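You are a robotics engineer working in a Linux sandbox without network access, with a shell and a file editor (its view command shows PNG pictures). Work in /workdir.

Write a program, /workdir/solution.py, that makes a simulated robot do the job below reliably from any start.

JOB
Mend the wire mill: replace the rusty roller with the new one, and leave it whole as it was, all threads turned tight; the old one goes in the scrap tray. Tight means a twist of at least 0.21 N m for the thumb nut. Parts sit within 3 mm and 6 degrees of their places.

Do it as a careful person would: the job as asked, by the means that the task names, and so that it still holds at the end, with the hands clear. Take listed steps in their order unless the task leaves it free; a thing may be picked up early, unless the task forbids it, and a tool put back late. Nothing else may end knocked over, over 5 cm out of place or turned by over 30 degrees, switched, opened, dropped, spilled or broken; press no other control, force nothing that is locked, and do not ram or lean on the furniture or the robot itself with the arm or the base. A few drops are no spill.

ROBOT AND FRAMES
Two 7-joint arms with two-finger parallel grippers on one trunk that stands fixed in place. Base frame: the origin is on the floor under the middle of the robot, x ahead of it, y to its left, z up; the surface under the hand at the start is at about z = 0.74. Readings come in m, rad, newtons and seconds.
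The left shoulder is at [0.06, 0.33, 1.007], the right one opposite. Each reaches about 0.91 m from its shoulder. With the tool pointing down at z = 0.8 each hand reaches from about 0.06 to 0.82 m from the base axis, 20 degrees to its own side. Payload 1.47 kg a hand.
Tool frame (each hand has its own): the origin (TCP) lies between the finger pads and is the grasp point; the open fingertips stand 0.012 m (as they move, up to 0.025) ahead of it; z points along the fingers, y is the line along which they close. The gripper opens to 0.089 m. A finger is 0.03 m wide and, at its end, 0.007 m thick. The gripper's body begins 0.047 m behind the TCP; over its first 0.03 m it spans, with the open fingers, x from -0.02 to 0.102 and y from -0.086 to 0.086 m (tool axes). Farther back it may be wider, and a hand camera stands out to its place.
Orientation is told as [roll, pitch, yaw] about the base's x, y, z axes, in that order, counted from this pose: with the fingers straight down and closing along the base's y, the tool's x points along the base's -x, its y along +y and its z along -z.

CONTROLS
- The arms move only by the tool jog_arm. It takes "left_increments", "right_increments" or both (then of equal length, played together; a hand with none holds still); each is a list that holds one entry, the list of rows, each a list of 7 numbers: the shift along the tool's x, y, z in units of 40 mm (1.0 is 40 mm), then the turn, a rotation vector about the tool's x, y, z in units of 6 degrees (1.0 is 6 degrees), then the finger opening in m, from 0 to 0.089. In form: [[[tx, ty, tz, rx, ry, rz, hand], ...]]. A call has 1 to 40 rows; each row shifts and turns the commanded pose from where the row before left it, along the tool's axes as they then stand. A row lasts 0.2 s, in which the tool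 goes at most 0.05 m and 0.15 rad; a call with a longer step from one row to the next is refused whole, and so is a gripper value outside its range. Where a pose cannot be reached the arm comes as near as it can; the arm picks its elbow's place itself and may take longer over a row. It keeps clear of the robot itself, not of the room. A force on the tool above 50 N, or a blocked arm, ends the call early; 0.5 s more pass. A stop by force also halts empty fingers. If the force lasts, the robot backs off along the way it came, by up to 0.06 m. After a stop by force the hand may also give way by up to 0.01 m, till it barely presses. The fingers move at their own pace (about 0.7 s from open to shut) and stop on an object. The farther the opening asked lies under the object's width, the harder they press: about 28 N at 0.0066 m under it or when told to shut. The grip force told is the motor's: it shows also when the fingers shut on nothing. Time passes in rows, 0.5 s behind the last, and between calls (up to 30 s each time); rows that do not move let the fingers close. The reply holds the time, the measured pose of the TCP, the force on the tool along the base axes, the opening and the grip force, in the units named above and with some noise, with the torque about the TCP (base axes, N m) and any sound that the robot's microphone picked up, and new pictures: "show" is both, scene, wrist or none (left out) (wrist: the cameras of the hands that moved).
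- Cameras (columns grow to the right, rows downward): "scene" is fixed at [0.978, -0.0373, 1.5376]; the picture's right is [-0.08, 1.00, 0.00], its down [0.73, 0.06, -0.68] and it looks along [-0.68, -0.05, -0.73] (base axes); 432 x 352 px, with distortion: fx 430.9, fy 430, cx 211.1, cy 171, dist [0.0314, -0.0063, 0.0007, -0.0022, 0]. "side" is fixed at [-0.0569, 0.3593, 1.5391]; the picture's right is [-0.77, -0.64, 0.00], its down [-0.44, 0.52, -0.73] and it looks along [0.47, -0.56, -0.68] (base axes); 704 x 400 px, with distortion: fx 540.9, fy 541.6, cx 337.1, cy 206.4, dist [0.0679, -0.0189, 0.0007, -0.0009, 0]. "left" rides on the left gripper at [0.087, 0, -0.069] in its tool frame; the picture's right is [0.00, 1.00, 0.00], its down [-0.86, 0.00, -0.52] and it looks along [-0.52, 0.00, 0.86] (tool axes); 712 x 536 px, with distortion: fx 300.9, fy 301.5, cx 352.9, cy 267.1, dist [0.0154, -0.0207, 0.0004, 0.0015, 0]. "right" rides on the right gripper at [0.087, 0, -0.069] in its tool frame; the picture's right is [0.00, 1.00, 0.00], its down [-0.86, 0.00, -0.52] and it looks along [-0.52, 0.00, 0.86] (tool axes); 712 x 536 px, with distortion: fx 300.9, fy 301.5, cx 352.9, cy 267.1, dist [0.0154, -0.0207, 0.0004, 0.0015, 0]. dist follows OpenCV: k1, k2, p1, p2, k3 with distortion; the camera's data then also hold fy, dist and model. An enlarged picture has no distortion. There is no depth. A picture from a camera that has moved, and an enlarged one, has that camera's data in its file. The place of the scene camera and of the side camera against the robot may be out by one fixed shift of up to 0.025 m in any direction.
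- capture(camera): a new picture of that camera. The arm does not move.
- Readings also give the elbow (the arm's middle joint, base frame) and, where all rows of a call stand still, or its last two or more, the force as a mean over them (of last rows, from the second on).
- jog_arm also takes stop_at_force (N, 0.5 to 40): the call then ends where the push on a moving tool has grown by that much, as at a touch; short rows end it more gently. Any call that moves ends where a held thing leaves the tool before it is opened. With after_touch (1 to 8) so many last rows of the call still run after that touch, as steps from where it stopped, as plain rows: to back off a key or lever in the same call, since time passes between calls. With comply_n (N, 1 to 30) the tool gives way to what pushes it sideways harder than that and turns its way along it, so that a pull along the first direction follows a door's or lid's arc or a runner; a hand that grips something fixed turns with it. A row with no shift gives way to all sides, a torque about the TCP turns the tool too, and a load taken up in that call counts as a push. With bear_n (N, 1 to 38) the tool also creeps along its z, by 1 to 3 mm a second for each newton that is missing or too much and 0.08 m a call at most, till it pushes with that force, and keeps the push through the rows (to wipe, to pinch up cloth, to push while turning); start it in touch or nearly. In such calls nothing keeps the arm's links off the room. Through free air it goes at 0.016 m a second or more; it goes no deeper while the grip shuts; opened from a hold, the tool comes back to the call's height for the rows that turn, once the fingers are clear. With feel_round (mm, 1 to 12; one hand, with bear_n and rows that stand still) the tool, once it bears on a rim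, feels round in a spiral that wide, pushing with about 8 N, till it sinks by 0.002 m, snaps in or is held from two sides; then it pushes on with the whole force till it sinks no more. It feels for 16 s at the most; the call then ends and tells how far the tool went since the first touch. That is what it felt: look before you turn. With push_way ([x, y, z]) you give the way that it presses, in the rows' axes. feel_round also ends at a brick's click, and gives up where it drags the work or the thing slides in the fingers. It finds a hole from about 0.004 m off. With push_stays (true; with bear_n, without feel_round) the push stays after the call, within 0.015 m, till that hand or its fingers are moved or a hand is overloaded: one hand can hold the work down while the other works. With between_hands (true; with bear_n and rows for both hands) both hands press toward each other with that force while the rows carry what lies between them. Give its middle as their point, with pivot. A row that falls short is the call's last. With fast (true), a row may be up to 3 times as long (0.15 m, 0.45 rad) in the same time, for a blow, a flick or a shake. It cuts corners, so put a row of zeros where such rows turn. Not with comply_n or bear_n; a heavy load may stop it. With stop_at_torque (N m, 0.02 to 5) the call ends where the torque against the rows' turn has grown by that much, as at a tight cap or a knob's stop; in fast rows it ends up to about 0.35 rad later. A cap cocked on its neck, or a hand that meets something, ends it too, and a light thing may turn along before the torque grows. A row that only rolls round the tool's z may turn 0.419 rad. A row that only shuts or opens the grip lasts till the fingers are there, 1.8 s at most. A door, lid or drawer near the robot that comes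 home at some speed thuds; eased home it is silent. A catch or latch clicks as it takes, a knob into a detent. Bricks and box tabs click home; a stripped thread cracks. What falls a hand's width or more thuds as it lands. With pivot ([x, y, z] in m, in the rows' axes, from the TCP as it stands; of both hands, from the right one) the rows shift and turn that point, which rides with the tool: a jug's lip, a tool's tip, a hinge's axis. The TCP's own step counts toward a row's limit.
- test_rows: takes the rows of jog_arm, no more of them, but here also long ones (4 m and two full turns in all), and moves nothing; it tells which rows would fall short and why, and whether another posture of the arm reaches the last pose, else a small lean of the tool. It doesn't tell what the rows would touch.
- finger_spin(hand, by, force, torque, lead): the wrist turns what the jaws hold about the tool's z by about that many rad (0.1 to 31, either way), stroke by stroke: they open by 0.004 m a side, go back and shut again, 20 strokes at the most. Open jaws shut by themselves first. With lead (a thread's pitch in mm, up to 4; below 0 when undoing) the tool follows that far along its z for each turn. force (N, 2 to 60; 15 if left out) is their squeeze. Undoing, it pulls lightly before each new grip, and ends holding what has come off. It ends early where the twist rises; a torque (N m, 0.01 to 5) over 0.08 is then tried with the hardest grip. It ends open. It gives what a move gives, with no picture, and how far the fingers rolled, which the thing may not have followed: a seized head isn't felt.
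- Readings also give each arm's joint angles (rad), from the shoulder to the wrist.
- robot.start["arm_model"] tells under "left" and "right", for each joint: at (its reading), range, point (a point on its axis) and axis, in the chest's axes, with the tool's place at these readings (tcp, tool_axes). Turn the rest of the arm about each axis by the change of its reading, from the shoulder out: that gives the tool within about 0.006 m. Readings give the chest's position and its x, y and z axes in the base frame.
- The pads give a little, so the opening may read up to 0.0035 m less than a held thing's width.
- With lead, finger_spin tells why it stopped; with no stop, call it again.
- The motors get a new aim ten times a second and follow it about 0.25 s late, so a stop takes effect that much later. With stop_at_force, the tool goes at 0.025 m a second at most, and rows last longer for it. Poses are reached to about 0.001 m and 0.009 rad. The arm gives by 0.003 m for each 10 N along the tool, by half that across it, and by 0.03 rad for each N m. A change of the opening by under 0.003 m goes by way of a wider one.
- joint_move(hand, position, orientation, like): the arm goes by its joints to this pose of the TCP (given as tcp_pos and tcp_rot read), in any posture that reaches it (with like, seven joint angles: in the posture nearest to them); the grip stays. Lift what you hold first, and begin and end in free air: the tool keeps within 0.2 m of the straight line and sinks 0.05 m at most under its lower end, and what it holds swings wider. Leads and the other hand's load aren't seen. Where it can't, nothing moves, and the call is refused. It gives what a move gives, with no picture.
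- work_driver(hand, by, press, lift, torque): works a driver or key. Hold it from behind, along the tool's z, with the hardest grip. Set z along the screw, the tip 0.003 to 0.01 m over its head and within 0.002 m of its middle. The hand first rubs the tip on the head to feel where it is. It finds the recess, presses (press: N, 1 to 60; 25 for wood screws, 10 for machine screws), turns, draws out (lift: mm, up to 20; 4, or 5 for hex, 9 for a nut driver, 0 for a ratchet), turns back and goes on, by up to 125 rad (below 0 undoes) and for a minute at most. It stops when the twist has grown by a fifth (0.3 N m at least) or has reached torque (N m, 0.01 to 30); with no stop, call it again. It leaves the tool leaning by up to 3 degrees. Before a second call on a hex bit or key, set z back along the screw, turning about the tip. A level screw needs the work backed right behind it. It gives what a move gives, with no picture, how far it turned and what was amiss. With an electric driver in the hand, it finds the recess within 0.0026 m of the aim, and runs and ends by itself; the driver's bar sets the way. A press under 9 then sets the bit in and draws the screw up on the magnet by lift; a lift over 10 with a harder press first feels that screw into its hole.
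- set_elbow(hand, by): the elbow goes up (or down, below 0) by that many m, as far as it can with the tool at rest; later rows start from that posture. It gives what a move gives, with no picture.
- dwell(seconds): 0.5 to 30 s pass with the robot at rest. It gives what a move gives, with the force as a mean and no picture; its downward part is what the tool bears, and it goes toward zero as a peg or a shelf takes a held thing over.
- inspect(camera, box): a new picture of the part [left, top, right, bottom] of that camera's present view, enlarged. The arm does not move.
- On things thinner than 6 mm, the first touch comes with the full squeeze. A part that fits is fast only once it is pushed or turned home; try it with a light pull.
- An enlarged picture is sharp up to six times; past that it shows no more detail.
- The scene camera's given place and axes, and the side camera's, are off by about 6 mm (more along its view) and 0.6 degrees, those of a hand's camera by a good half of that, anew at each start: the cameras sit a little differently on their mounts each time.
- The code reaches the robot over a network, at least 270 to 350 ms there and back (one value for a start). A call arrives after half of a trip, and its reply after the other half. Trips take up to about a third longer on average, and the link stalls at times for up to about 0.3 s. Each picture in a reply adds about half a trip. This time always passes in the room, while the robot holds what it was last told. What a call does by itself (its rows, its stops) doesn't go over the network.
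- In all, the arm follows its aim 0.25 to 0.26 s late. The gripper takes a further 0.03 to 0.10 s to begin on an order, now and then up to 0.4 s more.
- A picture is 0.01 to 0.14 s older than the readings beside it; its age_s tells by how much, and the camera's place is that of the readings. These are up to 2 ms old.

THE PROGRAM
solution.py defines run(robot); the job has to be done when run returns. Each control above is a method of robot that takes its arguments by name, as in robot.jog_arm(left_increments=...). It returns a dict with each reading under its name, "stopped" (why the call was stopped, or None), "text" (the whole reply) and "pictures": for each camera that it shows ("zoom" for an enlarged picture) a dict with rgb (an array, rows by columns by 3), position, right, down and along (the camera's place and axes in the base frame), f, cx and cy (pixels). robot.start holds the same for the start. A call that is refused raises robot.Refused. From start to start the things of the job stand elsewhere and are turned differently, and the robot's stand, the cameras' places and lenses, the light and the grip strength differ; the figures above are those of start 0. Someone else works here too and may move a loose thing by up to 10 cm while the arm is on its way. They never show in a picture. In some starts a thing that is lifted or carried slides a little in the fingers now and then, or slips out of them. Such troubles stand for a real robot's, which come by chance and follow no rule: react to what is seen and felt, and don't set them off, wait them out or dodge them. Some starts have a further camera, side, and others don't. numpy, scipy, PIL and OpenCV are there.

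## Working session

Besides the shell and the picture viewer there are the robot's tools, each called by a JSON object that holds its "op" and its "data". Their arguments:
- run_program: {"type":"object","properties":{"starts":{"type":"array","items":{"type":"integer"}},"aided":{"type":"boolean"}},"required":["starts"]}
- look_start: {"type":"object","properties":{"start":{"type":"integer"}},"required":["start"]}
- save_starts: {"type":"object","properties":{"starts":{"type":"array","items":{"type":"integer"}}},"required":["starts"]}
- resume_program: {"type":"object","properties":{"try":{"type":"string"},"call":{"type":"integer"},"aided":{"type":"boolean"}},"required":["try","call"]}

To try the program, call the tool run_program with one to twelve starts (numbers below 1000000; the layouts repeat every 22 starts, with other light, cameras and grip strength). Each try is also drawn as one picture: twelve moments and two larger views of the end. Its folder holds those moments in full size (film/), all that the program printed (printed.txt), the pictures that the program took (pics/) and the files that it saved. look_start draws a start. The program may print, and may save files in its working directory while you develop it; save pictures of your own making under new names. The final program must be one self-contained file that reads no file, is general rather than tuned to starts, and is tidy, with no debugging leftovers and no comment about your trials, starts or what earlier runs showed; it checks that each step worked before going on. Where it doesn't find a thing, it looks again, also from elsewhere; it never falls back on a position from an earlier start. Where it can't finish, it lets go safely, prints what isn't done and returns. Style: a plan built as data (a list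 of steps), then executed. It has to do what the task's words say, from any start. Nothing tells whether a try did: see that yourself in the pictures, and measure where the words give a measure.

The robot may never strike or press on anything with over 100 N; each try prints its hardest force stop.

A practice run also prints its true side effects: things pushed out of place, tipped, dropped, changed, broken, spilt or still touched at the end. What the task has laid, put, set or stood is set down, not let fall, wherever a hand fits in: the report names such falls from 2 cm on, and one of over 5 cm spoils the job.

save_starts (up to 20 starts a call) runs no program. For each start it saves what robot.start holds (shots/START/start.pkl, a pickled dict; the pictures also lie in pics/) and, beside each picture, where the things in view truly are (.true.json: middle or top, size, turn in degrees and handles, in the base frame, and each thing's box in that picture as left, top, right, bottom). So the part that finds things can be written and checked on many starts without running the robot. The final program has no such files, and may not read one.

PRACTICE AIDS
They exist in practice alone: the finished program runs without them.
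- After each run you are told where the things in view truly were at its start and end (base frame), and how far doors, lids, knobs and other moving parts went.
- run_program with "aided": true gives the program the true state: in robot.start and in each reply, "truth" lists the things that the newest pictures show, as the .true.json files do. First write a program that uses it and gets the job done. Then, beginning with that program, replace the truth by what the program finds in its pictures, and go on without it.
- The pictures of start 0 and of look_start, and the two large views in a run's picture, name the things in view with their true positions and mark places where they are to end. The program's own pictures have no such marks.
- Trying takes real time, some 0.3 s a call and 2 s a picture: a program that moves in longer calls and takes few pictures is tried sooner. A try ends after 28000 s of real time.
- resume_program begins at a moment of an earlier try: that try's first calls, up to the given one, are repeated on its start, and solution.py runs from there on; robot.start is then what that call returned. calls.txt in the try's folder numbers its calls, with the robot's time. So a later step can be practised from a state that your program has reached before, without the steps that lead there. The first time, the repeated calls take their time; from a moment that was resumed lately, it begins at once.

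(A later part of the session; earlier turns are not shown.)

```bash
cd /workdir && cat src/b*.py src/c*.py
```

```text
# ------------------------------------------------------------------ pictures

Sighting = namedtuple("Sighting", "score pose")
Outline = namedtuple("Outline", "pixels normals by_pose by_mount share")
UNSEEN = Sighting(0.0, None)
TRIALS = np.random.default_rng(0).uniform(-1, 1, (1500, 6))


def ramp(values, low, high):
    return np.clip((values - low) / (high - low), 0, 1)


def sample(image, pixels):
    """Interpolates an image at a two-dimensional array of pixel positions."""
    return cv2.remap(image, pixels.astype(np.float32), None, cv2.INTER_LINEAR,
                     borderMode=cv2.BORDER_REPLICATE)


def edge_strength(slopes, normals):
    """By how much a picture changes more across lines with these normals than along them."""
    xx, xy, yy = np.moveaxis(slopes, -1, 0)
    nx, ny = np.moveaxis(normals, -1, 0)
    across = np.maximum(xx * nx * nx + 2 * xy * nx * ny + yy * ny * ny, 0)
    return np.maximum(np.sqrt(across) - np.sqrt(np.maximum(xx + yy - across, 0)), 0)


def normals_of(tangents):
    x, y = np.moveaxis(tangents, -1, 0)
    length = np.hypot(x, y) + 1e-9
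    return np.stack([-y / length, x / length], axis=-1)


def colour_maps(rgb):
    """How well each pixel fits each named colour, judged against the wood around it."""
    r, g, b = np.log(cv2.GaussianBlur(rgb.astype(np.float32), (0, 0), 0.8) + 8).transpose(2, 0, 1)
    warmth, redness, light = r - b, r - 2 * g + b, (r + g + b) / 3
    wood = (warmth > -0.05) & (warmth < 1) & (redness < 0.12) & (light > np.median(light) - 0.5)

    def over_wood(values):
        usual = np.median(values[wood]) if wood.any() else np.median(values)
        coarse = np.where(wood, values - usual, 0)[::4, ::4]
        coarse = cv2.medianBlur(np.clip(128 + 100 * coarse, 0, 255).astype(np.uint8), 35)
        local = (cv2.resize(coarse, values.shape[::-1]).astype(np.float32) - 128) / 100
        return values - usual - local

    warmer, redder, lighter = over_wood(warmth), over_wood(redness), over_wood(light)
    blue, red = ramp(-warmth, 0.15, 0.35), ramp(redder, 0.15, 0.35)
    dark = ramp(-lighter, 0.5, 1.1) * ramp(-warmer, -0.1, 0.1) * ramp(warmth, -0.7, -0.4)
    brass = ramp(warmer, 0.08, 0.3) * ramp(-redder, -0.1, 0.05)
    gleam = ramp(r, np.log(240), np.log(258)) * ramp(lighter, 0.03, 0.15)
    grey = np.maximum(ramp(-warmer, 0.03, 0.15), ramp(-warmth, -0.2, -0.1))
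    return {"blue": blue, "red": red, "dark": dark, "brass": np.maximum(brass, gleam),
            "rust": ramp(warmer, 0.1, 0.3) * ramp(redder, 0.0, 0.12),
            "grey": grey * (1 - blue) * (1 - dark)}


class View:
    """A picture of a hand camera. Its mount corrects the camera pose that the robot reports."""

    def __init__(self, picture, mount, hand):
        self.rgb, self.mount, self.hand = picture["rgb"], mount, hand
        axes = np.c_[picture["right"], picture["down"], picture["along"]]
        self.reported = twist([*picture["position"], *Rotation.from_matrix(axes).as_rotvec()])
        self.focal = np.array([picture["f"], picture.get("fy", picture["f"])])
        self.middle = np.array([picture["cx"], picture["cy"]])
        self.distortion = picture.get("dist", np.zeros(5))
        self.kept = np.ones(self.rgb.shape[:2], np.float32)     # 0 where edges are rubbed out

    @property
    def camera(self):
        return self.reported @ twist(self.mount)

    @cached_property
    def colours(self):
        return colour_maps(self.rgb)

    @cached_property
    def slopes(self):
        """The structure tensor (xx, xy, yy) of the picture's colours."""
        image = cv2.GaussianBlur(np.sqrt(self.rgb.astype(np.float32) / 255), (0, 0), 0.7)
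        dy, dx = np.gradient(image, axis=(0, 1))
        return np.dstack([(dx * dx).sum(axis=2), (dx * dy).sum(axis=2), (dy * dy).sum(axis=2)])

    def pixels(self, local):
        """Projects points given in the camera's frame."""
        x, y = local[:, :2].T / np.maximum(local[:, 2], 0.001)
        k1, k2, p1, p2, k3 = self.distortion
        r2 = np.minimum(x * x + y * y, 2.5)
        gain = 1 + r2 * (k1 + r2 * (k2 + r2 * k3))
        return self.middle + self.focal * np.c_[x * gain + 2 * p1 * x * y + p2 * (r2 + 2 * x * x),
                                                y * gain + 2 * p2 * x * y + p1 * (r2 + 2 * y * y)]

    def project(self, points, blockers):
        """The pixels of points in the base frame, and which of the points are in plain view.

        Blockers are (pose, solids) pairs that may stand in the way, as the own hand does.
        """
        camera = self.camera
        pixels = self.pixels(apply(inv(camera), points))
        size = np.array(self.rgb.shape[1::-1])
        shown = ((pixels > 3) & (pixels < size - 4)).all(axis=1)
        for frame, solids in [self.hand, *blockers]:
            to_local = inv(frame)
            shown[shown] = ~hidden(solids, apply(to_local, points[shown]), apply(to_local, camera[:3, 3]))
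        return pixels, shown

    def outline(self, solids, frame, blockers):
        """The visible edges, and how each moves across itself with the pose and the mount."""
        to_camera = inv(self.camera) @ frame
        eye = inv(to_camera)[:3, 3]
        points, ways = np.concatenate([solid.edges(eye) for solid in solids]).transpose(1, 0, 2)
        clear = (apply(frame, points)[:, 2] > TABLE_HEIGHT + 2.5 * MM) & ~hidden(solids, points, eye)
        points, ways = points[clear], ways[clear]
        pixels, shown = self.project(apply(frame, points), blockers)
        points, ways, pixels = points[shown], ways[shown], pixels[shown]
        local = apply(to_camera, points)
        rates = np.dstack([self.pixels(local + step) - pixels for step in np.eye(3) * 1e-6]) * 1e6
        normals = normals_of(np.einsum("nij,nj->ni", rates, ways @ to_camera[:3, :3].T))
        rate = np.einsum("ni,nij->nj", normals, rates)
        own_rate = rate @ to_camera[:3, :3]
        return Outline(pixels, normals, np.c_[own_rate, np.cross(points, own_rate)],
                       -np.c_[rate, np.cross(local, rate)], shown.sum() / max(len(shown), 1))

    def without(self, bodies):
        """A copy of the view with the edges of these (pose, solids) pairs rubbed out."""
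        view = copy.copy(self)
        view.kept = np.ones_like(self.kept)
        for k, (frame, solids) in enumerate(bodies):
            outline = self.outline(solids, frame, bodies[:k] + bodies[k + 1:])
            along = normals_of(outline.normals) * 2.5 * MM * norm(outline.by_pose[:, :3], axis=1)[:, None]
            strokes = np.stack([outline.pixels - along, outline.pixels + along], axis=1)
            cv2.polylines(view.kept, np.rint(strokes).astype(np.int32), False, 0, 2)
        view.slopes = self.slopes * view.kept[..., None]
        return view

    def contrast(self, outline, offsets):
        """The strength of edges that run along the outline, at these offsets across it."""
        pixels = outline.pixels[:, None] + offsets[:, None] * outline.normals[:, None]
        return edge_strength(sample(self.slopes, pixels), outline.normals[:, None])

    def nearest_edges(self, outline, reach):
        """The offset of the clearest edge near each outline point, and the weight it deserves."""
        offsets = np.arange(-reach - 0.5, reach + 0.6, 0.5)
        strength = self.contrast(outline, offsets)
        left, middle, right = strength[:, :-2], strength[:, 1:-1], strength[:, 2:]
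        peaks = middle * (middle >= np.maximum(left, right))
        best = (peaks * np.exp(-(offsets[1:-1] / reach) ** 2)).argmax(axis=1)
        at = np.arange(len(best)), best
        bend = np.minimum(left[at] - 2 * middle[at] + right[at], -1e-6)
        found = offsets[best + 1] + np.clip(0.25 * (left[at] - right[at]) / bend, -0.5, 0.5)
        return found, ramp(peaks[at], 0.008, 0.03) / (1 + (2 * found / reach) ** 2)

    def vote(self, outline, spread):
        """Of many pose changes within the spread, the one that lays the outline on most edges."""
        trials, skip = TRIALS * spread, len(outline.pixels) // 400 + 1
        shifts = outline.by_pose[::skip].astype(np.float32) @ trials.T.astype(np.float32)
        reach = int(min(np.abs(shifts).max(), 90)) + 1
        strength = self.contrast(outline, np.arange(-reach, reach + 1.0))[::skip]
        strength = cv2.GaussianBlur(strength / (strength + 0.04), (0, 1), 0.5 + shifts.std() / 5,
                                    sigmaY=0.1)
        rows = np.repeat(np.arange(len(shifts), dtype=np.float32)[:, None], len(trials), axis=1)
        votes = cv2.remap(strength, shifts + reach, rows, cv2.INTER_NEAREST, borderMode=cv2.BORDER_REPLICATE)
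        return trials[votes.sum(axis=0).argmax()]

    def fit(self, solids, frame, spread, blockers):
        """Moves a pose, by about the spread in each of its own axes, onto the picture's edges."""
        moved = np.zeros(6)
        for scale, reach in ((1, 0), (0.45, 0), (0.2, 0), (0, 3), (0, 2), (0, 2)):
            outline = self.outline(solids, frame, blockers)
            if len(outline.pixels) < 15:
                return UNSEEN
            if scale:
                step = self.vote(outline, spread * scale)
            else:
                found, weight = self.nearest_edges(outline, reach)
                step = solve(outline.by_pose, found, weight, moved, spread / 2)
            frame, moved = frame @ twist(step), moved + step
        kept = sample(self.kept, outline.pixels[None])[0] ** 2 + 1e-6
        return Sighting(np.average(weight, weights=kept)
                        * ramp(outline.share * kept.mean(), 0.15, 0.5), frame)

    def likeness(self, shape, frame, blockers):
        """How well the colours at a pose agree with a shape's patches: 1 at best."""
        if lean(frame) > 20 * DEG:
            frame = facing(frame, self.camera[:3, 3])
        colours, weights, points = zip(*shape.patches)
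        seen = self.project(apply(frame, np.concatenate(points) * MM), blockers)
        ends = np.cumsum([len(patch) for patch in points])[:-1]
        total = most = 0.0
        for colour, weight, pixels, shown in zip(colours, weights, *(np.split(a, ends) for a in seen)):
            total += weight * (sample(self.colours[colour], pixels[None])[0] * shown).mean()
            most += max(weight, 0) * max(shown.mean(), 0.5)
        return total / most

    def sweep(self, shape, centre, radius, blockers, terrain, count, floor=TABLE_HEIGHT):
        """The free poses on a level, near a place, where a shape's patches and lines fit best."""
        height = floor + shape.rest
        size = max(np.abs(points[:, :2]).max() for _, _, points in shape.patches) * MM
        cell = max(2.5 * MM, size / 30, radius / 130)
        pad = int(1.5 * size / cell)
        width = 2 * int(radius / cell) + 1
        knots = (width + 2 * pad) // 4 + 1
        corner = centre - (width // 2 + pad) * cell
        plane = corner + (grid(range(knots), range(knots)) * 4 + 1.5) * cell
        blur = max(1.0, 0.5 * cell * self.focal[0] / (self.camera[2, 3] - height))
        slopes = cv2.GaussianBlur(self.slopes, (0, 0), blur)

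        @lru_cache(maxsize=None)
        def seen_at(level):
            points = np.c_[plane, np.full(len(plane), height + level * MM)]
            pixels, shown = self.project(points, blockers)
            shown &= terrain.heights(points) < floor + 6 * MM
            coarse = np.c_[pixels, shown].reshape(knots, knots, 3).astype(np.float32)
            fine = cv2.resize(coarse, None, fx=4, fy=4)
            return fine[..., :2], fine[..., 2], np.gradient(fine[..., :2], axis=(0, 1))

        @lru_cache(maxsize=None)
        def layer(cue, level):
            pixels, shown, (along_x, along_y) = seen_at(level)
            if cue in self.colours:
                values = sample(self.colours[cue], pixels)
            else:
                normals = normals_of(math.cos(cue * DEG) * along_x + math.sin(cue * DEG) * along_y)
                values = ramp(edge_strength(sample(slopes, pixels), normals), 0.003, 0.03)
            return cv2.GaussianBlur((values * shown).astype(np.float32), (0, 0), 0.6)

        yaws = np.arange(0, 360 // shape.order, 5)
        scores = np.zeros((len(yaws), width, width), np.float32)
        for score, yaw in zip(scores, yaws):
            lines = [(15 * round((way + yaw) / 15) % 180, *rest) for way, *rest in shape.lines]
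            for cue, weight, points in shape.patches + lines:
                cells = np.rint(apply(pose(yaw=yaw * DEG), points)[:, :2] * MM / cell).astype(int)
                for (i, j), z in zip(cells + pad, points[:, 2]):
                    values = layer(cue, round(z))[i:i + width, j:j + width]
                    cv2.scaleAdd(values, weight / len(points), score, score)
        poses = []
        for _ in range(count):
            k, i, j = np.unravel_index(scores.argmax(), scores.shape)
            place = corner + np.array([i + pad, j + pad]) * cell
            poses.append(pose((*place, height), yaws[k] * DEG))
            alike = np.abs(wrap((yaws - yaws[k]) * DEG * shape.order)) < 25 * DEG * shape.order
            scores[alike, max(i - 5, 0):i + 6, max(j - 5, 0):j + 6] = -9
        return poses


def solve(rates, found, weight, moved, leeway):
    """The least-squares step onto the found edges; leeway limits how far it strays in all."""
    stiffness = 2 / np.maximum(leeway, 1e-7)
    weight = np.sqrt(weight)
    return np.linalg.lstsq(np.r_[rates * weight[:, None], np.diag(stiffness)],
                           np.r_[found * weight, -moved * stiffness], rcond=None)[0]


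def spread(x=0.0, y=0.0, z=0.0, roll=0.0, pitch=0.0, yaw=0.0):
    """How far a pose may be off along (mm) and about (degrees) its own axes."""
    return np.r_[np.array([x, y, z]) * MM, np.array([roll, pitch, yaw]) * DEG]


def turned(leeway, frame):
    """A spread, told in the axes of a pose instead of those that the pose is given in."""
    return (leeway.reshape(2, 3) @ np.abs(frame[:3, :3])).ravel()


def best(sightings):
    return max(sightings, key=lambda sighting: sighting.score, default=UNSEEN)


# ------------------------------------------------------------------ arms

DOWN = np.diag([-1.0, 1.0, -1.0, 1.0])
ARM_LENGTH = 0.6483                     # from the shoulder to the wrist
HAND_LENGTH, WRIST_OFFSET = 0.247, 0.076
ROLL_RANGE = 2.6                        # of the last joint, either way
OPEN, AJAR, SHUT = 0.048, 0.041, 0.02   # the fingers, for all but the thinnest grips


def between(start, end, step):
    """Poses from one to another, at most a step and a row's turn apart."""
    change = untwist(inv(start) @ end)
    count = math.ceil(max(norm(change[:3]) / step, norm(change[3:]) / 0.14, 1))
    turns = [twist([0, 0, 0, *change[3:] * k / count]) for k in range(1, count + 1)]
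    return [start @ pose(change[:3] * k / count) @ turn for k, turn in enumerate(turns, 1)]


class Arm:
    """One arm with its camera. Its wind is the hand's yaw, counted from the way the arm points."""

    def __init__(self, robot, side):
        self.robot, self.side = robot, side
        start, model = robot.start, robot.start["arm_model"][side]
        self.shoulder = start["chest position"] + np.array(model["point"][0]) @ start["chest axes"]
        self.pan_sign = np.sign(model["axis"][0][2])
        self.roll_sign = np.sign(np.dot(model["axis"][6], model["tool_axes"][2]))
        self.read(start)
        self.opening = min(self.width, 0.089)
        self.mount = np.zeros(6)
        self.load = self.hold = None    # the thing in the hand, and its pose in the tool frame
        self.first_view = View(start["pictures"][side], self.mount, self.body())
        self.camera_to_tool = inv(self.first_view.reported) @ self.tool

    def read(self, reply):
        self.tool = np.eye(4)
        self.tool[:3, :3] = Rotation.from_euler("xyz", reply[self.side + "_tcp_rot"]).as_matrix()
        self.tool[:3, 3] = reply[self.side + "_tcp_pos"]
        self.tool = self.tool @ DOWN
        self.width = reply[self.side + "_gripper_width"]
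        self.torque = reply[self.side + "_ft_torque"][2]
        self.joints = reply[self.side + "_joint angles"]
        self.last_joint = self.joints[6] * self.roll_sign

    def body(self):
        return self.tool, gripper(round(self.width / MM))

    def skin(self):
        """Points on the hand and its load, in the tool frame."""
        if self.load:
            return np.r_[hand_skin(self.clear), apply(self.hold, self.load.shape.skin)]
        return hand_skin(max(self.opening, OPEN))

    @property
    def clear(self):
        """The opening that frees what the fingers hold."""
        return round(self.opening + AJAR - SHUT, 3)

    def look(self):
        picture = self.robot.capture(camera=self.side)["pictures"][self.side]
        view = View(picture, self.mount, None)
        self.tool = view.reported @ self.camera_to_tool
        view.hand = self.body()
        return view

    def holds_something(self):
        return self.width > self.opening + 4 * MM

    # -- reach

    def polar(self, tool):
        """Radius, bearing, height and wind of a tool pose."""
        x, y = tool[:2, 3] - self.shoulder[:2]
        bearing = math.atan2(y, x)
        wind = (heading(tool @ DOWN) - bearing) % TURN
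        return np.array([math.hypot(x, y), bearing, tool[2, 3], wind])

    def unpolar(self, radius, bearing, height, wind, *slant):
        place = self.shoulder[:2] + radius * np.array([np.cos(bearing), np.sin(bearing)])
        level = pose((*place, height), bearing + wind)
        return (level @ twist([0, 0, 0, *slant]) if slant else level) @ DOWN

    def wrist(self, tool):
        """Where the wrist is for a tool pose, as seen from the shoulder."""
        axis = tool[:3, 2]
        behind = tool[:3, 3] - HAND_LENGTH * axis - self.shoulder
        across = behind - (behind @ axis) * axis
        return behind - WRIST_OFFSET * across / norm(across)

    def headway(self, tool):
        """How much higher than a pose the hand can get."""
        x, y, z = self.wrist(tool)
        return math.sqrt(max(ARM_LENGTH ** 2 - x * x - y * y, 0)) - z

    def strain(self, tool):
        """How awkward a pose is for this arm; over 1 it is out of reach."""
        wrist = self.wrist(tool)
        if norm(wrist) > ARM_LENGTH - MM:
            return np.inf
        _, bearing, _, wind = self.polar(tool)
        inward = -bearing * np.sign(self.shoulder[1])
        return max(abs(wind - np.pi) / (135 * DEG - 0.7 * lean(tool @ DOWN)), inward / (80 * DEG),
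                   0.15 / norm(wrist[:2]), (norm(wrist) - 0.45) / 0.22)

    def above(self, tool, height):
        """A pose raised by a height, or by as much as the arm can."""
        return raised(tool, np.clip(self.headway(tool), 0, height))

    def behind(self, tool, distance):
        """A pose drawn back along the fingers by a distance, or by as much as the arm can."""
        wrist, back = self.wrist(tool), -tool[:3, 2]
        room = math.sqrt(max((wrist @ back) ** 2 + ARM_LENGTH ** 2 - wrist @ wrist, 0)) - wrist @ back
        return tool @ pose((0, 0, -np.clip(room, 0, distance)))

    def drawn_in(self, tool):
        """A pose moved level towards the shoulder, if that is what it takes to reach it."""
        x, y, z = self.wrist(tool)
        share = math.sqrt(max((ARM_LENGTH - MM) ** 2 - z * z, 0) / (x * x + y * y))
        return pose(min(share - 1, 0) * np.array([x, y, 0])) @ tool

    def lookout(self, place, height, wind):
        """The upright pose at this height that is nearest to a place."""
        radius, bearing = self.polar(pose((*place, 0)))[:2]
        rise = height + HAND_LENGTH - self.shoulder[2]
        farthest = np.sqrt(ARM_LENGTH ** 2 - rise ** 2) + WRIST_OFFSET - 0.02
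        return self.unpolar(np.clip(radius, 0.28, farthest), bearing, height, wind)

    def rest(self):
        return self.unpolar(0.3, 25 * DEG * np.sign(self.shoulder[1]), 1.1, np.pi)

    def routes(self, goal):
        """Yields rows of poses that lead to a goal. They differ in where the hand turns."""
        start, end = [np.r_[self.polar(tool), untwist(spun(tool, -heading(tool @ DOWN)) @ DOWN)[3:]]
                      for tool in (self.tool, goal)]
        start[3] += TURN * round((np.pi - self.last_joint - start[3]) / TURN)
        inner = np.r_[0.4, (start[1:3] + end[1:3]) / 2]
        turn_at = [[np.r_[place[:3], start[3:]], np.r_[place[:3], end[3:]]]
                   for place in (start, end, inner)]
        for corners in [[start, end]] + [[start, *turn, end] for turn in turn_at]:
            points = [start]
            for a, b in zip(corners, corners[1:]):
                change = b - a
                length = np.hypot(change[0], change[1] * max(a[0], b[0]))
                angle = np.hypot(change[1] + change[3], norm(change[4:]))
                count = math.ceil(max(length / 0.025, angle / 0.13, np.abs(change).max()))
                points += list(np.linspace(a, b, count + 1)[1:])
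            yield [self.unpolar(*point) for point in points]

    # -- moves

    def swing(self, goal):
        """Goes to an upright pose by the joints, and ends with the elbow squarely over the arm."""
        _, bearing, _, wind = self.polar(goal)
        like = [bearing * self.pan_sign, 0, 0, self.joints[3], 0, self.joints[5],
                (np.pi - wind) * self.roll_sign]
        orientation = Rotation.from_matrix((goal @ DOWN)[:3, :3]).as_euler("xyz")
        reply = self.robot.joint_move(hand=self.side, position=goal[:3, 3].tolist(),
                                      orientation=orientation.tolist(), like=[*map(float, like)])
        self.read(reply)
        note_reply(self, reply, [], "swing")  #DEV

    def jog(self, steps, opening=None, **stop):
        """Sets the fingers, then makes the steps. Tells whether the stop asked for ended them."""
        if opening is not None and opening != self.opening:
            self.opening, steps = opening, [np.zeros(6), *steps]
        if not len(steps):
            return False
        units = np.repeat([0.04, 6 * DEG], 3)
        rows = [[*map(float, step / units), float(self.opening)] for step in steps]
        reply = self.robot.jog_arm(**{self.side + "_increments": [rows]}, **stop)
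        self.read(reply)
        note_reply(self, reply, rows, stop)  #DEV
        if self.load and not self.holds_something():
            raise Trouble(f"the {self.load.name} slipped out of the {self.side} hand")
        if reply["stopped"] and not (stop and "asked" in reply["stopped"]):
            raise Trouble(f"the {self.side} arm was stopped: {reply['stopped']}")
        return bool(reply["stopped"])

    def grip(self, opening):
        self.jog([], opening)

    def follow(self, poses, step=0.035, **stop):
        """Goes through the poses. Tells whether the stop asked for ended the move."""
        poses = poses[:1] + [p for a, b in zip(poses, poses[1:]) for p in between(a, b, step)]
        while poses:
            poses = between(self.tool, poses[0], step) + poses[1:]
            leg, poses = [self.tool] + poses[:40], poses[40:]
            if self.jog([untwist(inv(a) @ b) for a, b in zip(leg, leg[1:])], **stop):
                return True
            if self.miss(leg[-1]) > 15 * MM:
                raise Trouble(f"the {self.side} arm fell short of its aim")
        return False

    def miss(self, goal):
        return distance(goal, self.tool)

    def settle(self, goal, within=0.5 * MM):
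        """Goes to a pose in free air, and corrects what the joints' play leaves over."""
        for _ in range(4):
            if self.miss(goal) > within:
                self.follow([goal], 0.02)
        note("settle", untwist(inv(goal) @ self.tool) / np.repeat([MM, DEG], 3))  #DEV

    def feel(self, goal, force, step=5 * MM):
        """Moves slowly to a pose. Tells whether something held the hand back on the way."""
        return self.follow([goal], step, stop_at_force=force) or self.miss(goal) > 3 * MM

    def roll_room(self, way):
        """How far the hand can still roll clockwise (way 1) or anticlockwise (-1)."""
        return ROLL_RANGE - way * self.last_joint

    def roll(self, angle, opening, advance=0.0, rate=0.41, **stop):
        """Rolls the hand clockwise. Returns the angle made and whether the stop ended it."""
        before, count = self.last_joint, math.ceil(abs(angle) / rate + 1e-9)
        steps = [np.array([0, 0, advance, 0, 0, angle]) / count] * count
        stopped = self.jog(steps, opening, **stop)
        return self.last_joint - before, stopped
```

```bash
cd /workdir && cat src/d*.py
```

```text
# ------------------------------------------------------------------ what is where

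SURVEY_HEIGHT = 1.05                    # the fingers clear the leaflet up here
SURE, FOUND = 0.75, 0.62                # scores of a sighting
THREAD_LENGTH = 8 * MM                  # a nut rises so far till it is off its stud


class Bench:
    """The things on the table, how to find them, and how to move the hands among them."""

    def __init__(self, robot):
        self.arms = [Arm(robot, "left"), Arm(robot, "right")]
        self.fitter = self.busy = None  # the arm that works on the mill; the arm now in use
        self.views = [arm.first_view for arm in self.arms]
        self.things = {thing.name: thing for thing in (
            Thing("mill", MILL), Thing("scrap tray", TRAY), Thing("leaflet", LEAFLET),
            Thing("new roller", roller("grey"), (0, 0, 75.2)),
            Thing("rusty roller", roller("rust"), (0, 0, 75.2)),
            Thing("grooved roller", roller("dark"), (0, 0, 105.6)),
            Thing("bridge", BRIDGE, (0, 0, 130.5)),
            Thing("crank-side nut", NUT, (STUD_X, 0, 147.5)),
            Thing("other nut", NUT, (-STUD_X, 0, 147.5)))}
        self.mill, self.tray, self.leaflet, new_roller, *self.parts = self.things.values()
        for part in self.parts:
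            part.mounted = True
        self.parts.append(new_roller)
        self.terrains = {}
        self.failed = []                # poses of a hand that have not worked out
        self.mistaken = []              # where a fallen part seemed to be, but was not

    def mounted(self):
        return [part for part in self.parts if part.mounted]

    def seat(self, part):
        return self.mill.pose @ part.seat

    def solids(self, thing):
        """The solids to fit: the mill's include the parts that are in it."""
        parts = self.mounted() if thing is self.mill else []
        return thing.shape.solids + [solid.shifted(part.seat[:3, 3])
                                     for part in parts for solid in part.shape.solids]

    def standing(self, but=None):
        """The things whose place is known, other than those in a hand."""
        left_out = [but, *(arm.load for arm in self.arms), *(self.mounted() * (but is self.mill))]
        return [t for t in self.things.values() if t.pose is not None and t not in left_out]

    def blockers(self, thing):
        """What may hide a thing from a camera."""
        held = [(arm.tool @ arm.hold, arm.load.shape.solids)
                for arm in self.arms if arm.load not in (None, thing)]
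        return held + [(other.pose, other.shape.solids) for other in self.standing(thing)]

    def terrain(self, but=None):
        things = self.standing(but)
        key = b"".join(thing.pose.tobytes() for thing in things)
        if key not in self.terrains:
            self.terrains = dict([*self.terrains.items()][-2:] + [(key, Terrain(things))])
        return self.terrains[key]

    # -- seeing

    def look(self, arm):
        view = arm.look()
        note_view(self, arm, view)  #DEV
        return view

    def sight(self, thing, view, guess, leeway):
        """Fits a thing near a guessed pose, and scores it by its edges and colours."""
        blockers = self.blockers(thing)
        edges, found = view.fit(self.solids(thing), guess, leeway, blockers)
        if found is None:
            return UNSEEN
        colours = view.likeness(thing.shape, found, blockers)
        note("  sight", thing.name, "edges %.2f colours %.2f" % (edges, colours), untwist(inv(guess) @ found) / np.repeat([MM, DEG], 3))  #DEV
        return Sighting((edges + 0.25 * colours) * ramp(colours, 0.1, 0.35), found)

    def gap(self, part, place):
        """How far a part is from the other things; below zero it would sink into the mill."""
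        gaps = []
        for other in self.standing(part):
            skin = apply(inv(other.pose) @ place, part.shape.skin)
            gap = min(solid.distance(skin).min() for solid in other.shape.solids)
            gaps.append(gap if other is self.mill or other.mounted else max(gap, 0))
        return min(gaps)

    def plausible(self, part, sighting):
        """A sighting that only counts if the part neither floats nor sinks into anything."""
        if not sighting.score:
            return UNSEEN
        gap = min(self.gap(part, sighting.pose), part.shape.bottom(sighting.pose) - TABLE_HEIGHT)
        return Sighting(sighting.score * ramp(-abs(gap), -10 * MM, -4 * MM), sighting.pose)

    def unexplained(self, part, view):
        """A view without the edges of the other things."""
        return view.without([(other.pose, other.shape.solids) for other in self.standing(part)
                             if other is not self.leaflet])

    def polish(self, thing, view, guess):
        """The best of several fits about a pose, for either way round."""
        if thing.fell_at is not None:
            return self.polish_fallen(thing, view, guess)
        turns = [0] if thing.shape is NUT else [0, 4, -4, 180, 184, 176]
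        return best([self.sight(thing, view, spun(guess, turn * DEG), spread(5, 5, 1, yaw=3))
                     for turn in turns])

    def polish_fallen(self, part, view, guess):
        """The best of several fits about a pose, for any way up and on whatever is under it."""
        shape, eye, nut = part.shape, view.camera[:3, 3], part.shape is NUT

        def on_table(frame):
            """A pose moved along the line of sight till it is on the table."""
            ray = eye - frame[:3, 3]
            return pose(ray * (TABLE_HEIGHT - shape.bottom(frame)) / ray[2]) @ frame

        def fit_still(lie):
            free = spread(7, 7, 1, 10 * (0.2 < abs(lie[2, 2]) < 0.4), 0, 25 * (1 - abs(lie[2, 2])) if nut else 4)
            return self.plausible(part, self.sight(part, view, lie, turned(free, spun(lie, -heading(lie)))))

        def fit_free(start, scale):
            return self.sight(part, view, start, spread(10, 8, 8, 18, 14, 6 * (not nut)) * scale)

        turns = {NUT: range(0, 360, 45), BRIDGE: [0]}.get(shape, [0, 180])
        flat = [pose(guess[:3, 3], heading(guess) + turn * DEG) for turn in turns]
        lies = [shape.lying(guess)] + [
            on_table(frame @ tilt(roll * DEG)) for roll in shape.rolls
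            for frame in (flat[:1] if nut and roll != 90 else flat)]
        still = best([fit_still(lie) for lie in lies])
        if still.score > FOUND and self.gap(part, still.pose) > 12 * MM:
            return still
        askew = [facing(frame, eye) @ tilt(pitch=pitch * DEG) @ tilt(roll * DEG) for frame in flat
                 for roll, pitch in product(*(((0, 40, 140, 180), [0]) if nut else (
                     range(0, 360 if shape is BRIDGE else 180, 45), (0, -35, 35))))]
        starts = [max(frame, on_table(frame), key=lambda start: start[2, 3]) for frame in askew]
        fits = [fit_free(start, 1) for start in [guess, *starts]] + [still]
        free = UNSEEN
        for _, start in sorted((fit for fit in fits if fit.score), key=lambda fit: -fit.score)[:4]:
            free = best([free, self.plausible(part, best([fit_free(start, scale) for scale in (1, 0.3)]))])
        note("  fallen", part.name, "still %.2f free %.2f" % (still.score, free.score), *[describe(f.pose) for f in (still, free)])  #DEV
        return still if free.score < still.score + 0.05 else free

    def guesses(self, thing, view, centre, radius):
        """Poses that are worth a closer look."""
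        blockers, terrain = self.blockers(thing), self.terrain(thing)
        found = view.sweep(thing.shape, centre, radius, blockers, terrain, 5)
        if thing.fell_at is not None:
            for level in (0.014, 0.06, 0.12):
                found += view.sweep(thing.shape, self.mill.pose[:2, 3], 0.11, blockers, terrain, 2,
                                    TABLE_HEIGHT + level)
            found += [raised(self.seat(thing), height) for height in np.arange(0, 0.06, 0.01)]
        taken = [part.pose for part in self.standing(thing) if part.seat is not None] + self.mistaken
        return [guess for guess in found
                if all(norm(guess[:3, 3] - place[:3, 3]) > 0.014 for place in taken)]

    def search(self, thing, views, centre, radius):
        """The best sighting of a thing within a radius, in the first view to be sure of it."""
        found, fallen = UNSEEN, thing.fell_at is not None
        for view in views:
            view = self.unexplained(thing, view) if fallen else view
            fits = [self.sight(thing, view, guess, spread(9, 9, 1 + 4 * fallen, yaw=6))
                    for guess in self.guesses(thing, view, centre, radius)]
            for _ in range(3 if fallen else 1):
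                rough = best(fits)
                if rough.score < (0.2 if fallen else FOUND - 0.15):
                    break
                found = best([found, self.polish(thing, view, rough.pose)] + [rough] * (not fallen))
                fits = [fit for fit in fits if fit.score and apart(fit.pose, rough.pose) > 8 * MM]
            if found.score > SURE:
                break
        note("search", thing.name, "%.2f" % found.score, describe(found.pose))  #DEV
        return found

    def lookouts(self, centre):
        """Yields views of a place from above it, then from all around it."""
        carrying = [arm for arm in self.arms if arm.load]
        arms = carrying or sorted(self.arms, key=lambda arm: norm(arm.shoulder[:2] - centre))
        offsets = np.r_[np.zeros((1, 3)), ring(0.2, 0, 4)][:, :2]
        for offset, arm in product(offsets, arms):
            for wind in (80 * DEG, 280 * DEG):
                self.travel(arm, arm.lookout(centre + offset, SURVEY_HEIGHT, wind))
                yield self.look(arm)

    def find(self, thing, views, centre, radius):
        """Finds a thing in these views, or else goes and looks for it from elsewhere."""
        found = self.search(thing, views, centre, radius)
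        for count, view in enumerate(self.lookouts(centre) if found.score < FOUND else ()):
            if thing.fell_at is not None and count < 2:
                self.keep_track(view, centre, but=thing)
            found = best([found, self.search(thing, [view], centre, max(radius, 0.35))])
            if found.score > (FOUND if count else SURE):
                break
            if count == 3 and thing in self.parts and thing.fell_at is None:
                thing.fell_at = centre
        if found.score < FOUND:
            if thing in self.parts and thing.pose is not None:
                thing.lose(thing.pose)
            raise Trouble(f"the {thing.name} is not to be seen")
        self.believe(thing, found.pose)

    def keep_track(self, view, centre, but):
        """Notes the new places of loose things that a falling part has pushed aside."""
        for thing in self.standing(but):
            loose = thing is self.tray or (thing in self.parts and not thing.mounted)
            if (loose and thing.fell_at is None and norm(thing.pose[:2, 3] - centre) < 0.25
                    and self.sight(thing, view, thing.pose, spread(3, 3, 1, yaw=2)).score < FOUND):
                found = self.search(thing, [view], thing.pose[:2, 3], 0.06)
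                if found.score > SURE:
                    self.believe(thing, found.pose)

    def believe(self, thing, place):
        """Notes where a thing was seen. A fallen part may have dropped back into its seat."""
        if thing.fell_at is None:
            thing.pose = thing.shape.lying(place)
            return
        thing.pose, seat = thing.shape.plain(place), self.seat(thing)
        height = place[2, 3] - seat[2, 3]
        in_line = thing.shape is NUT or thing.shape is BRIDGE or place[:3, 0] @ seat[:3, 0] > 0
        if (apart(place, seat) < 3 * MM and lean(thing.pose) < 6 * DEG and in_line
                and abs(height) < 3 * MM + THREAD_LENGTH * (thing.shape is NUT)):
            thing.pose, thing.mounted, thing.height, thing.fell_at = seat, True, height, None

    def follow_up(self, thing, view):
        """Brings the pose of a loose thing up to date. Tells whether it was about where believed."""
        before = thing.pose
        found = self.polish(thing, view if thing.fell_at is None else self.unexplained(thing, view), before)
        if found.score < FOUND:
            self.mistaken += [before] * (thing.fell_at is not None)
            self.find(thing, [view], before[:2, 3], 0.14)
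            return False
        self.believe(thing, min((found.pose @ turn for turn in thing.shape.symmetries),
                                key=lambda same: distance(before, same)))
        return True

    def calibrate(self, views):
        """Fits the mill's pose and the mounts of the hand cameras to all the views at once."""
        solids = self.solids(self.mill)
        fits = [(view, view.fit(solids, self.mill.pose, spread(14, 14, 6, 1, 1, 3), []))
                for view in views]
        note("calibrate", [round(fit.score, 2) for _, fit in fits])  #DEV
        seen = [(view, inv(view.camera) @ fit.pose) for view, fit in fits if fit.score > 0.42]
        if sum(view.mount is self.fitter.mount for view, _ in seen) < 3:
            raise Trouble("the mill is not clear in enough views")
        leeway = np.r_[spread(50, 50, yaw=10), np.tile(spread(4, 4, 4, 0.5, 0.5, 0.5), 2)]
        for reach in (0, 0, 3, 2, 2, 2):
            rates, offsets, weights = [], [], []
            for view, alone in seen:
                outline = view.outline(solids, self.mill.pose, [])
                if reach:
                    found, weight = view.nearest_edges(outline, reach)
                else:
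                    found = outline.by_pose @ untwist(inv(self.mill.pose) @ view.camera @ alone)
                    weight = np.ones(len(found))
                rates.append(np.hstack([outline.by_pose] + [
                    outline.by_mount * (view.mount is arm.mount) for arm in self.arms]))
                offsets.append(found)
                weights.append(weight)
            moved = np.concatenate([np.zeros(6)] + [arm.mount for arm in self.arms])
            step = solve(*map(np.concatenate, (rates, offsets, weights)), moved, leeway)
            self.mill.pose = self.mill.pose @ twist(step[:6])
            for arm, change in zip(self.arms, step[6:].reshape(2, 6)):
                arm.mount += change
        note("mill", untwist(self.mill.pose), [round(w.mean(), 2) for w in weights], *[arm.mount / np.repeat([MM, DEG], 3) for arm in self.arms])  #DEV
        for part in self.mounted():
            part.pose = self.seat(part)

    def find_leaflet(self, views):
        """The leaflet is only an obstacle, so its colours place it well enough."""
        self.leaflet.pose = None
        blockers, centre = self.blockers(self.leaflet), self.mill.pose[:2, 3]
        guesses = [guess for view in views
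                   for guess in view.sweep(LEAFLET, centre, 0.45, blockers, Terrain([]), 2)]
        scores = [sorted(view.likeness(LEAFLET, guess, blockers) for view in views)[-3:]
                  for guess in guesses]
        scores = np.mean(scores, axis=1)
        note("leaflet", [(round(s, 2), untwist(inv(self.mill.pose) @ g)[[0, 1, 5]].round(3).tolist()) for s, g in sorted(zip(scores, guesses), key=lambda x: -x[0])[:6]])  #DEV
        if scores.max() > 0.55:
            place = guesses[scores.argmax()]
            for step in (1, 0.3):
                near = [place @ pose((0, y * 7 * MM, 0), yaw * 2.5 * DEG)
                        for y, yaw in grid(range(-3, 4), range(-2, 3)) * step]
                place = max(near, key=lambda guess: sum(
                    view.likeness(LEAFLET_FOOT, guess, blockers) for view in views))
            self.leaflet.pose = place

    @cached_property
    def roughness(self):
        """A function that tells how little places on the table look like bare wood."""
        corner, cell, count = self.mill.pose[:2, 3] - 0.4, 5 * MM, 160
        points = np.c_[corner + grid(range(count), range(count)) * cell,
                       np.full(count ** 2, TABLE_HEIGHT)]
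        rough = np.ones((count, count))
        for view in self.views:
            pixels, shown = view.project(points, [(self.mill.pose, MILL.solids)])
            energy = cv2.GaussianBlur(view.slopes[..., 0] + view.slopes[..., 2], (0, 0), 2.5)
            odd = np.max([ramp(np.sqrt(energy), 0.012, 0.025)]
                         + [view.colours[name] for name in ("blue", "red", "dark")], axis=0)
            seen = sample(odd, pixels.reshape(count, count, 2))
            rough = np.minimum(rough, np.where(shown.reshape(count, count), seen, 1))
        rough = cv2.dilate(rough, np.ones((5, 5)))
        note_map(rough)  #DEV
        return lambda places: map_coordinates(rough, (places[:, :2] - corner).T / cell, order=0,
                                              mode="nearest")

    # -- moving about

    def travel(self, arm, goal):
        """Takes a hand to a pose by a low way that is clear, with the other arm out of it."""
        if self.busy not in (arm, None):
            self.travel(self.busy, self.busy.rest())
        self.busy = arm
        if arm.miss(goal) < 2 * MM:
            return
        self.square_up(arm)
        plans = [self.clear_way(arm, route, goal) for route in arm.routes(goal)]
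        cost, lack, path = min(plans, key=lambda plan: plan[0])
        note("travel", arm.side, "lack %.4f rows %d top %.3f" % (lack, len(path), max(p[2, 3] for p in path)), np.round([p[0] for p in plans]), arm.polar(goal))  #DEV
        if lack > 4 * MM:
            raise Trouble(f"there is no clear way for the {arm.side} hand")
        arm.follow(path)
        self.square_up(arm)

    def clear_way(self, arm, route, goal):
        """Lifts a route over the things. Returns its cost, the room it lacks, and its poses."""
        terrain, skin = self.terrain(), arm.skin()
        heights = np.array([tool[2, 3] for tool in route])
        lifts = [0.015 - terrain.headroom(tool, skin, 0.022, TABLE_HEIGHT + 0.022) for tool in route]
        wanted = maximum_filter1d(heights + lifts, 3)
        wanted = np.maximum(wanted, heights[[0, -1]].min() if arm.load else heights)
        path = [arm.drawn_in(raised(tool, lift)) for tool, lift in zip(route, wanted - heights)]
        shifts = np.array([apart(a, b) for a, b in zip(route, path)])
        lack = max([0] + [4 * MM - terrain.headroom(path[k], skin, 6 * MM)
                          for k in np.flatnonzero(shifts > MM)])
        cost = np.sum(1 + 10 * (wanted - TABLE_HEIGHT) + 200 * shifts)
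        return cost + 1e5 * lack, lack, path + [goal]

    def square_up(self, arm):
        """Undoes the elbow's drift to one side, if the empty hand has room to sway."""
        if (abs(arm.joints[2]) > 0.5 and not arm.load and arm.tool[2, 2] < -0.99
                and self.terrain().headroom(arm.tool, arm.skin(), 0.02) > 0.018):
            arm.swing(arm.tool)
```

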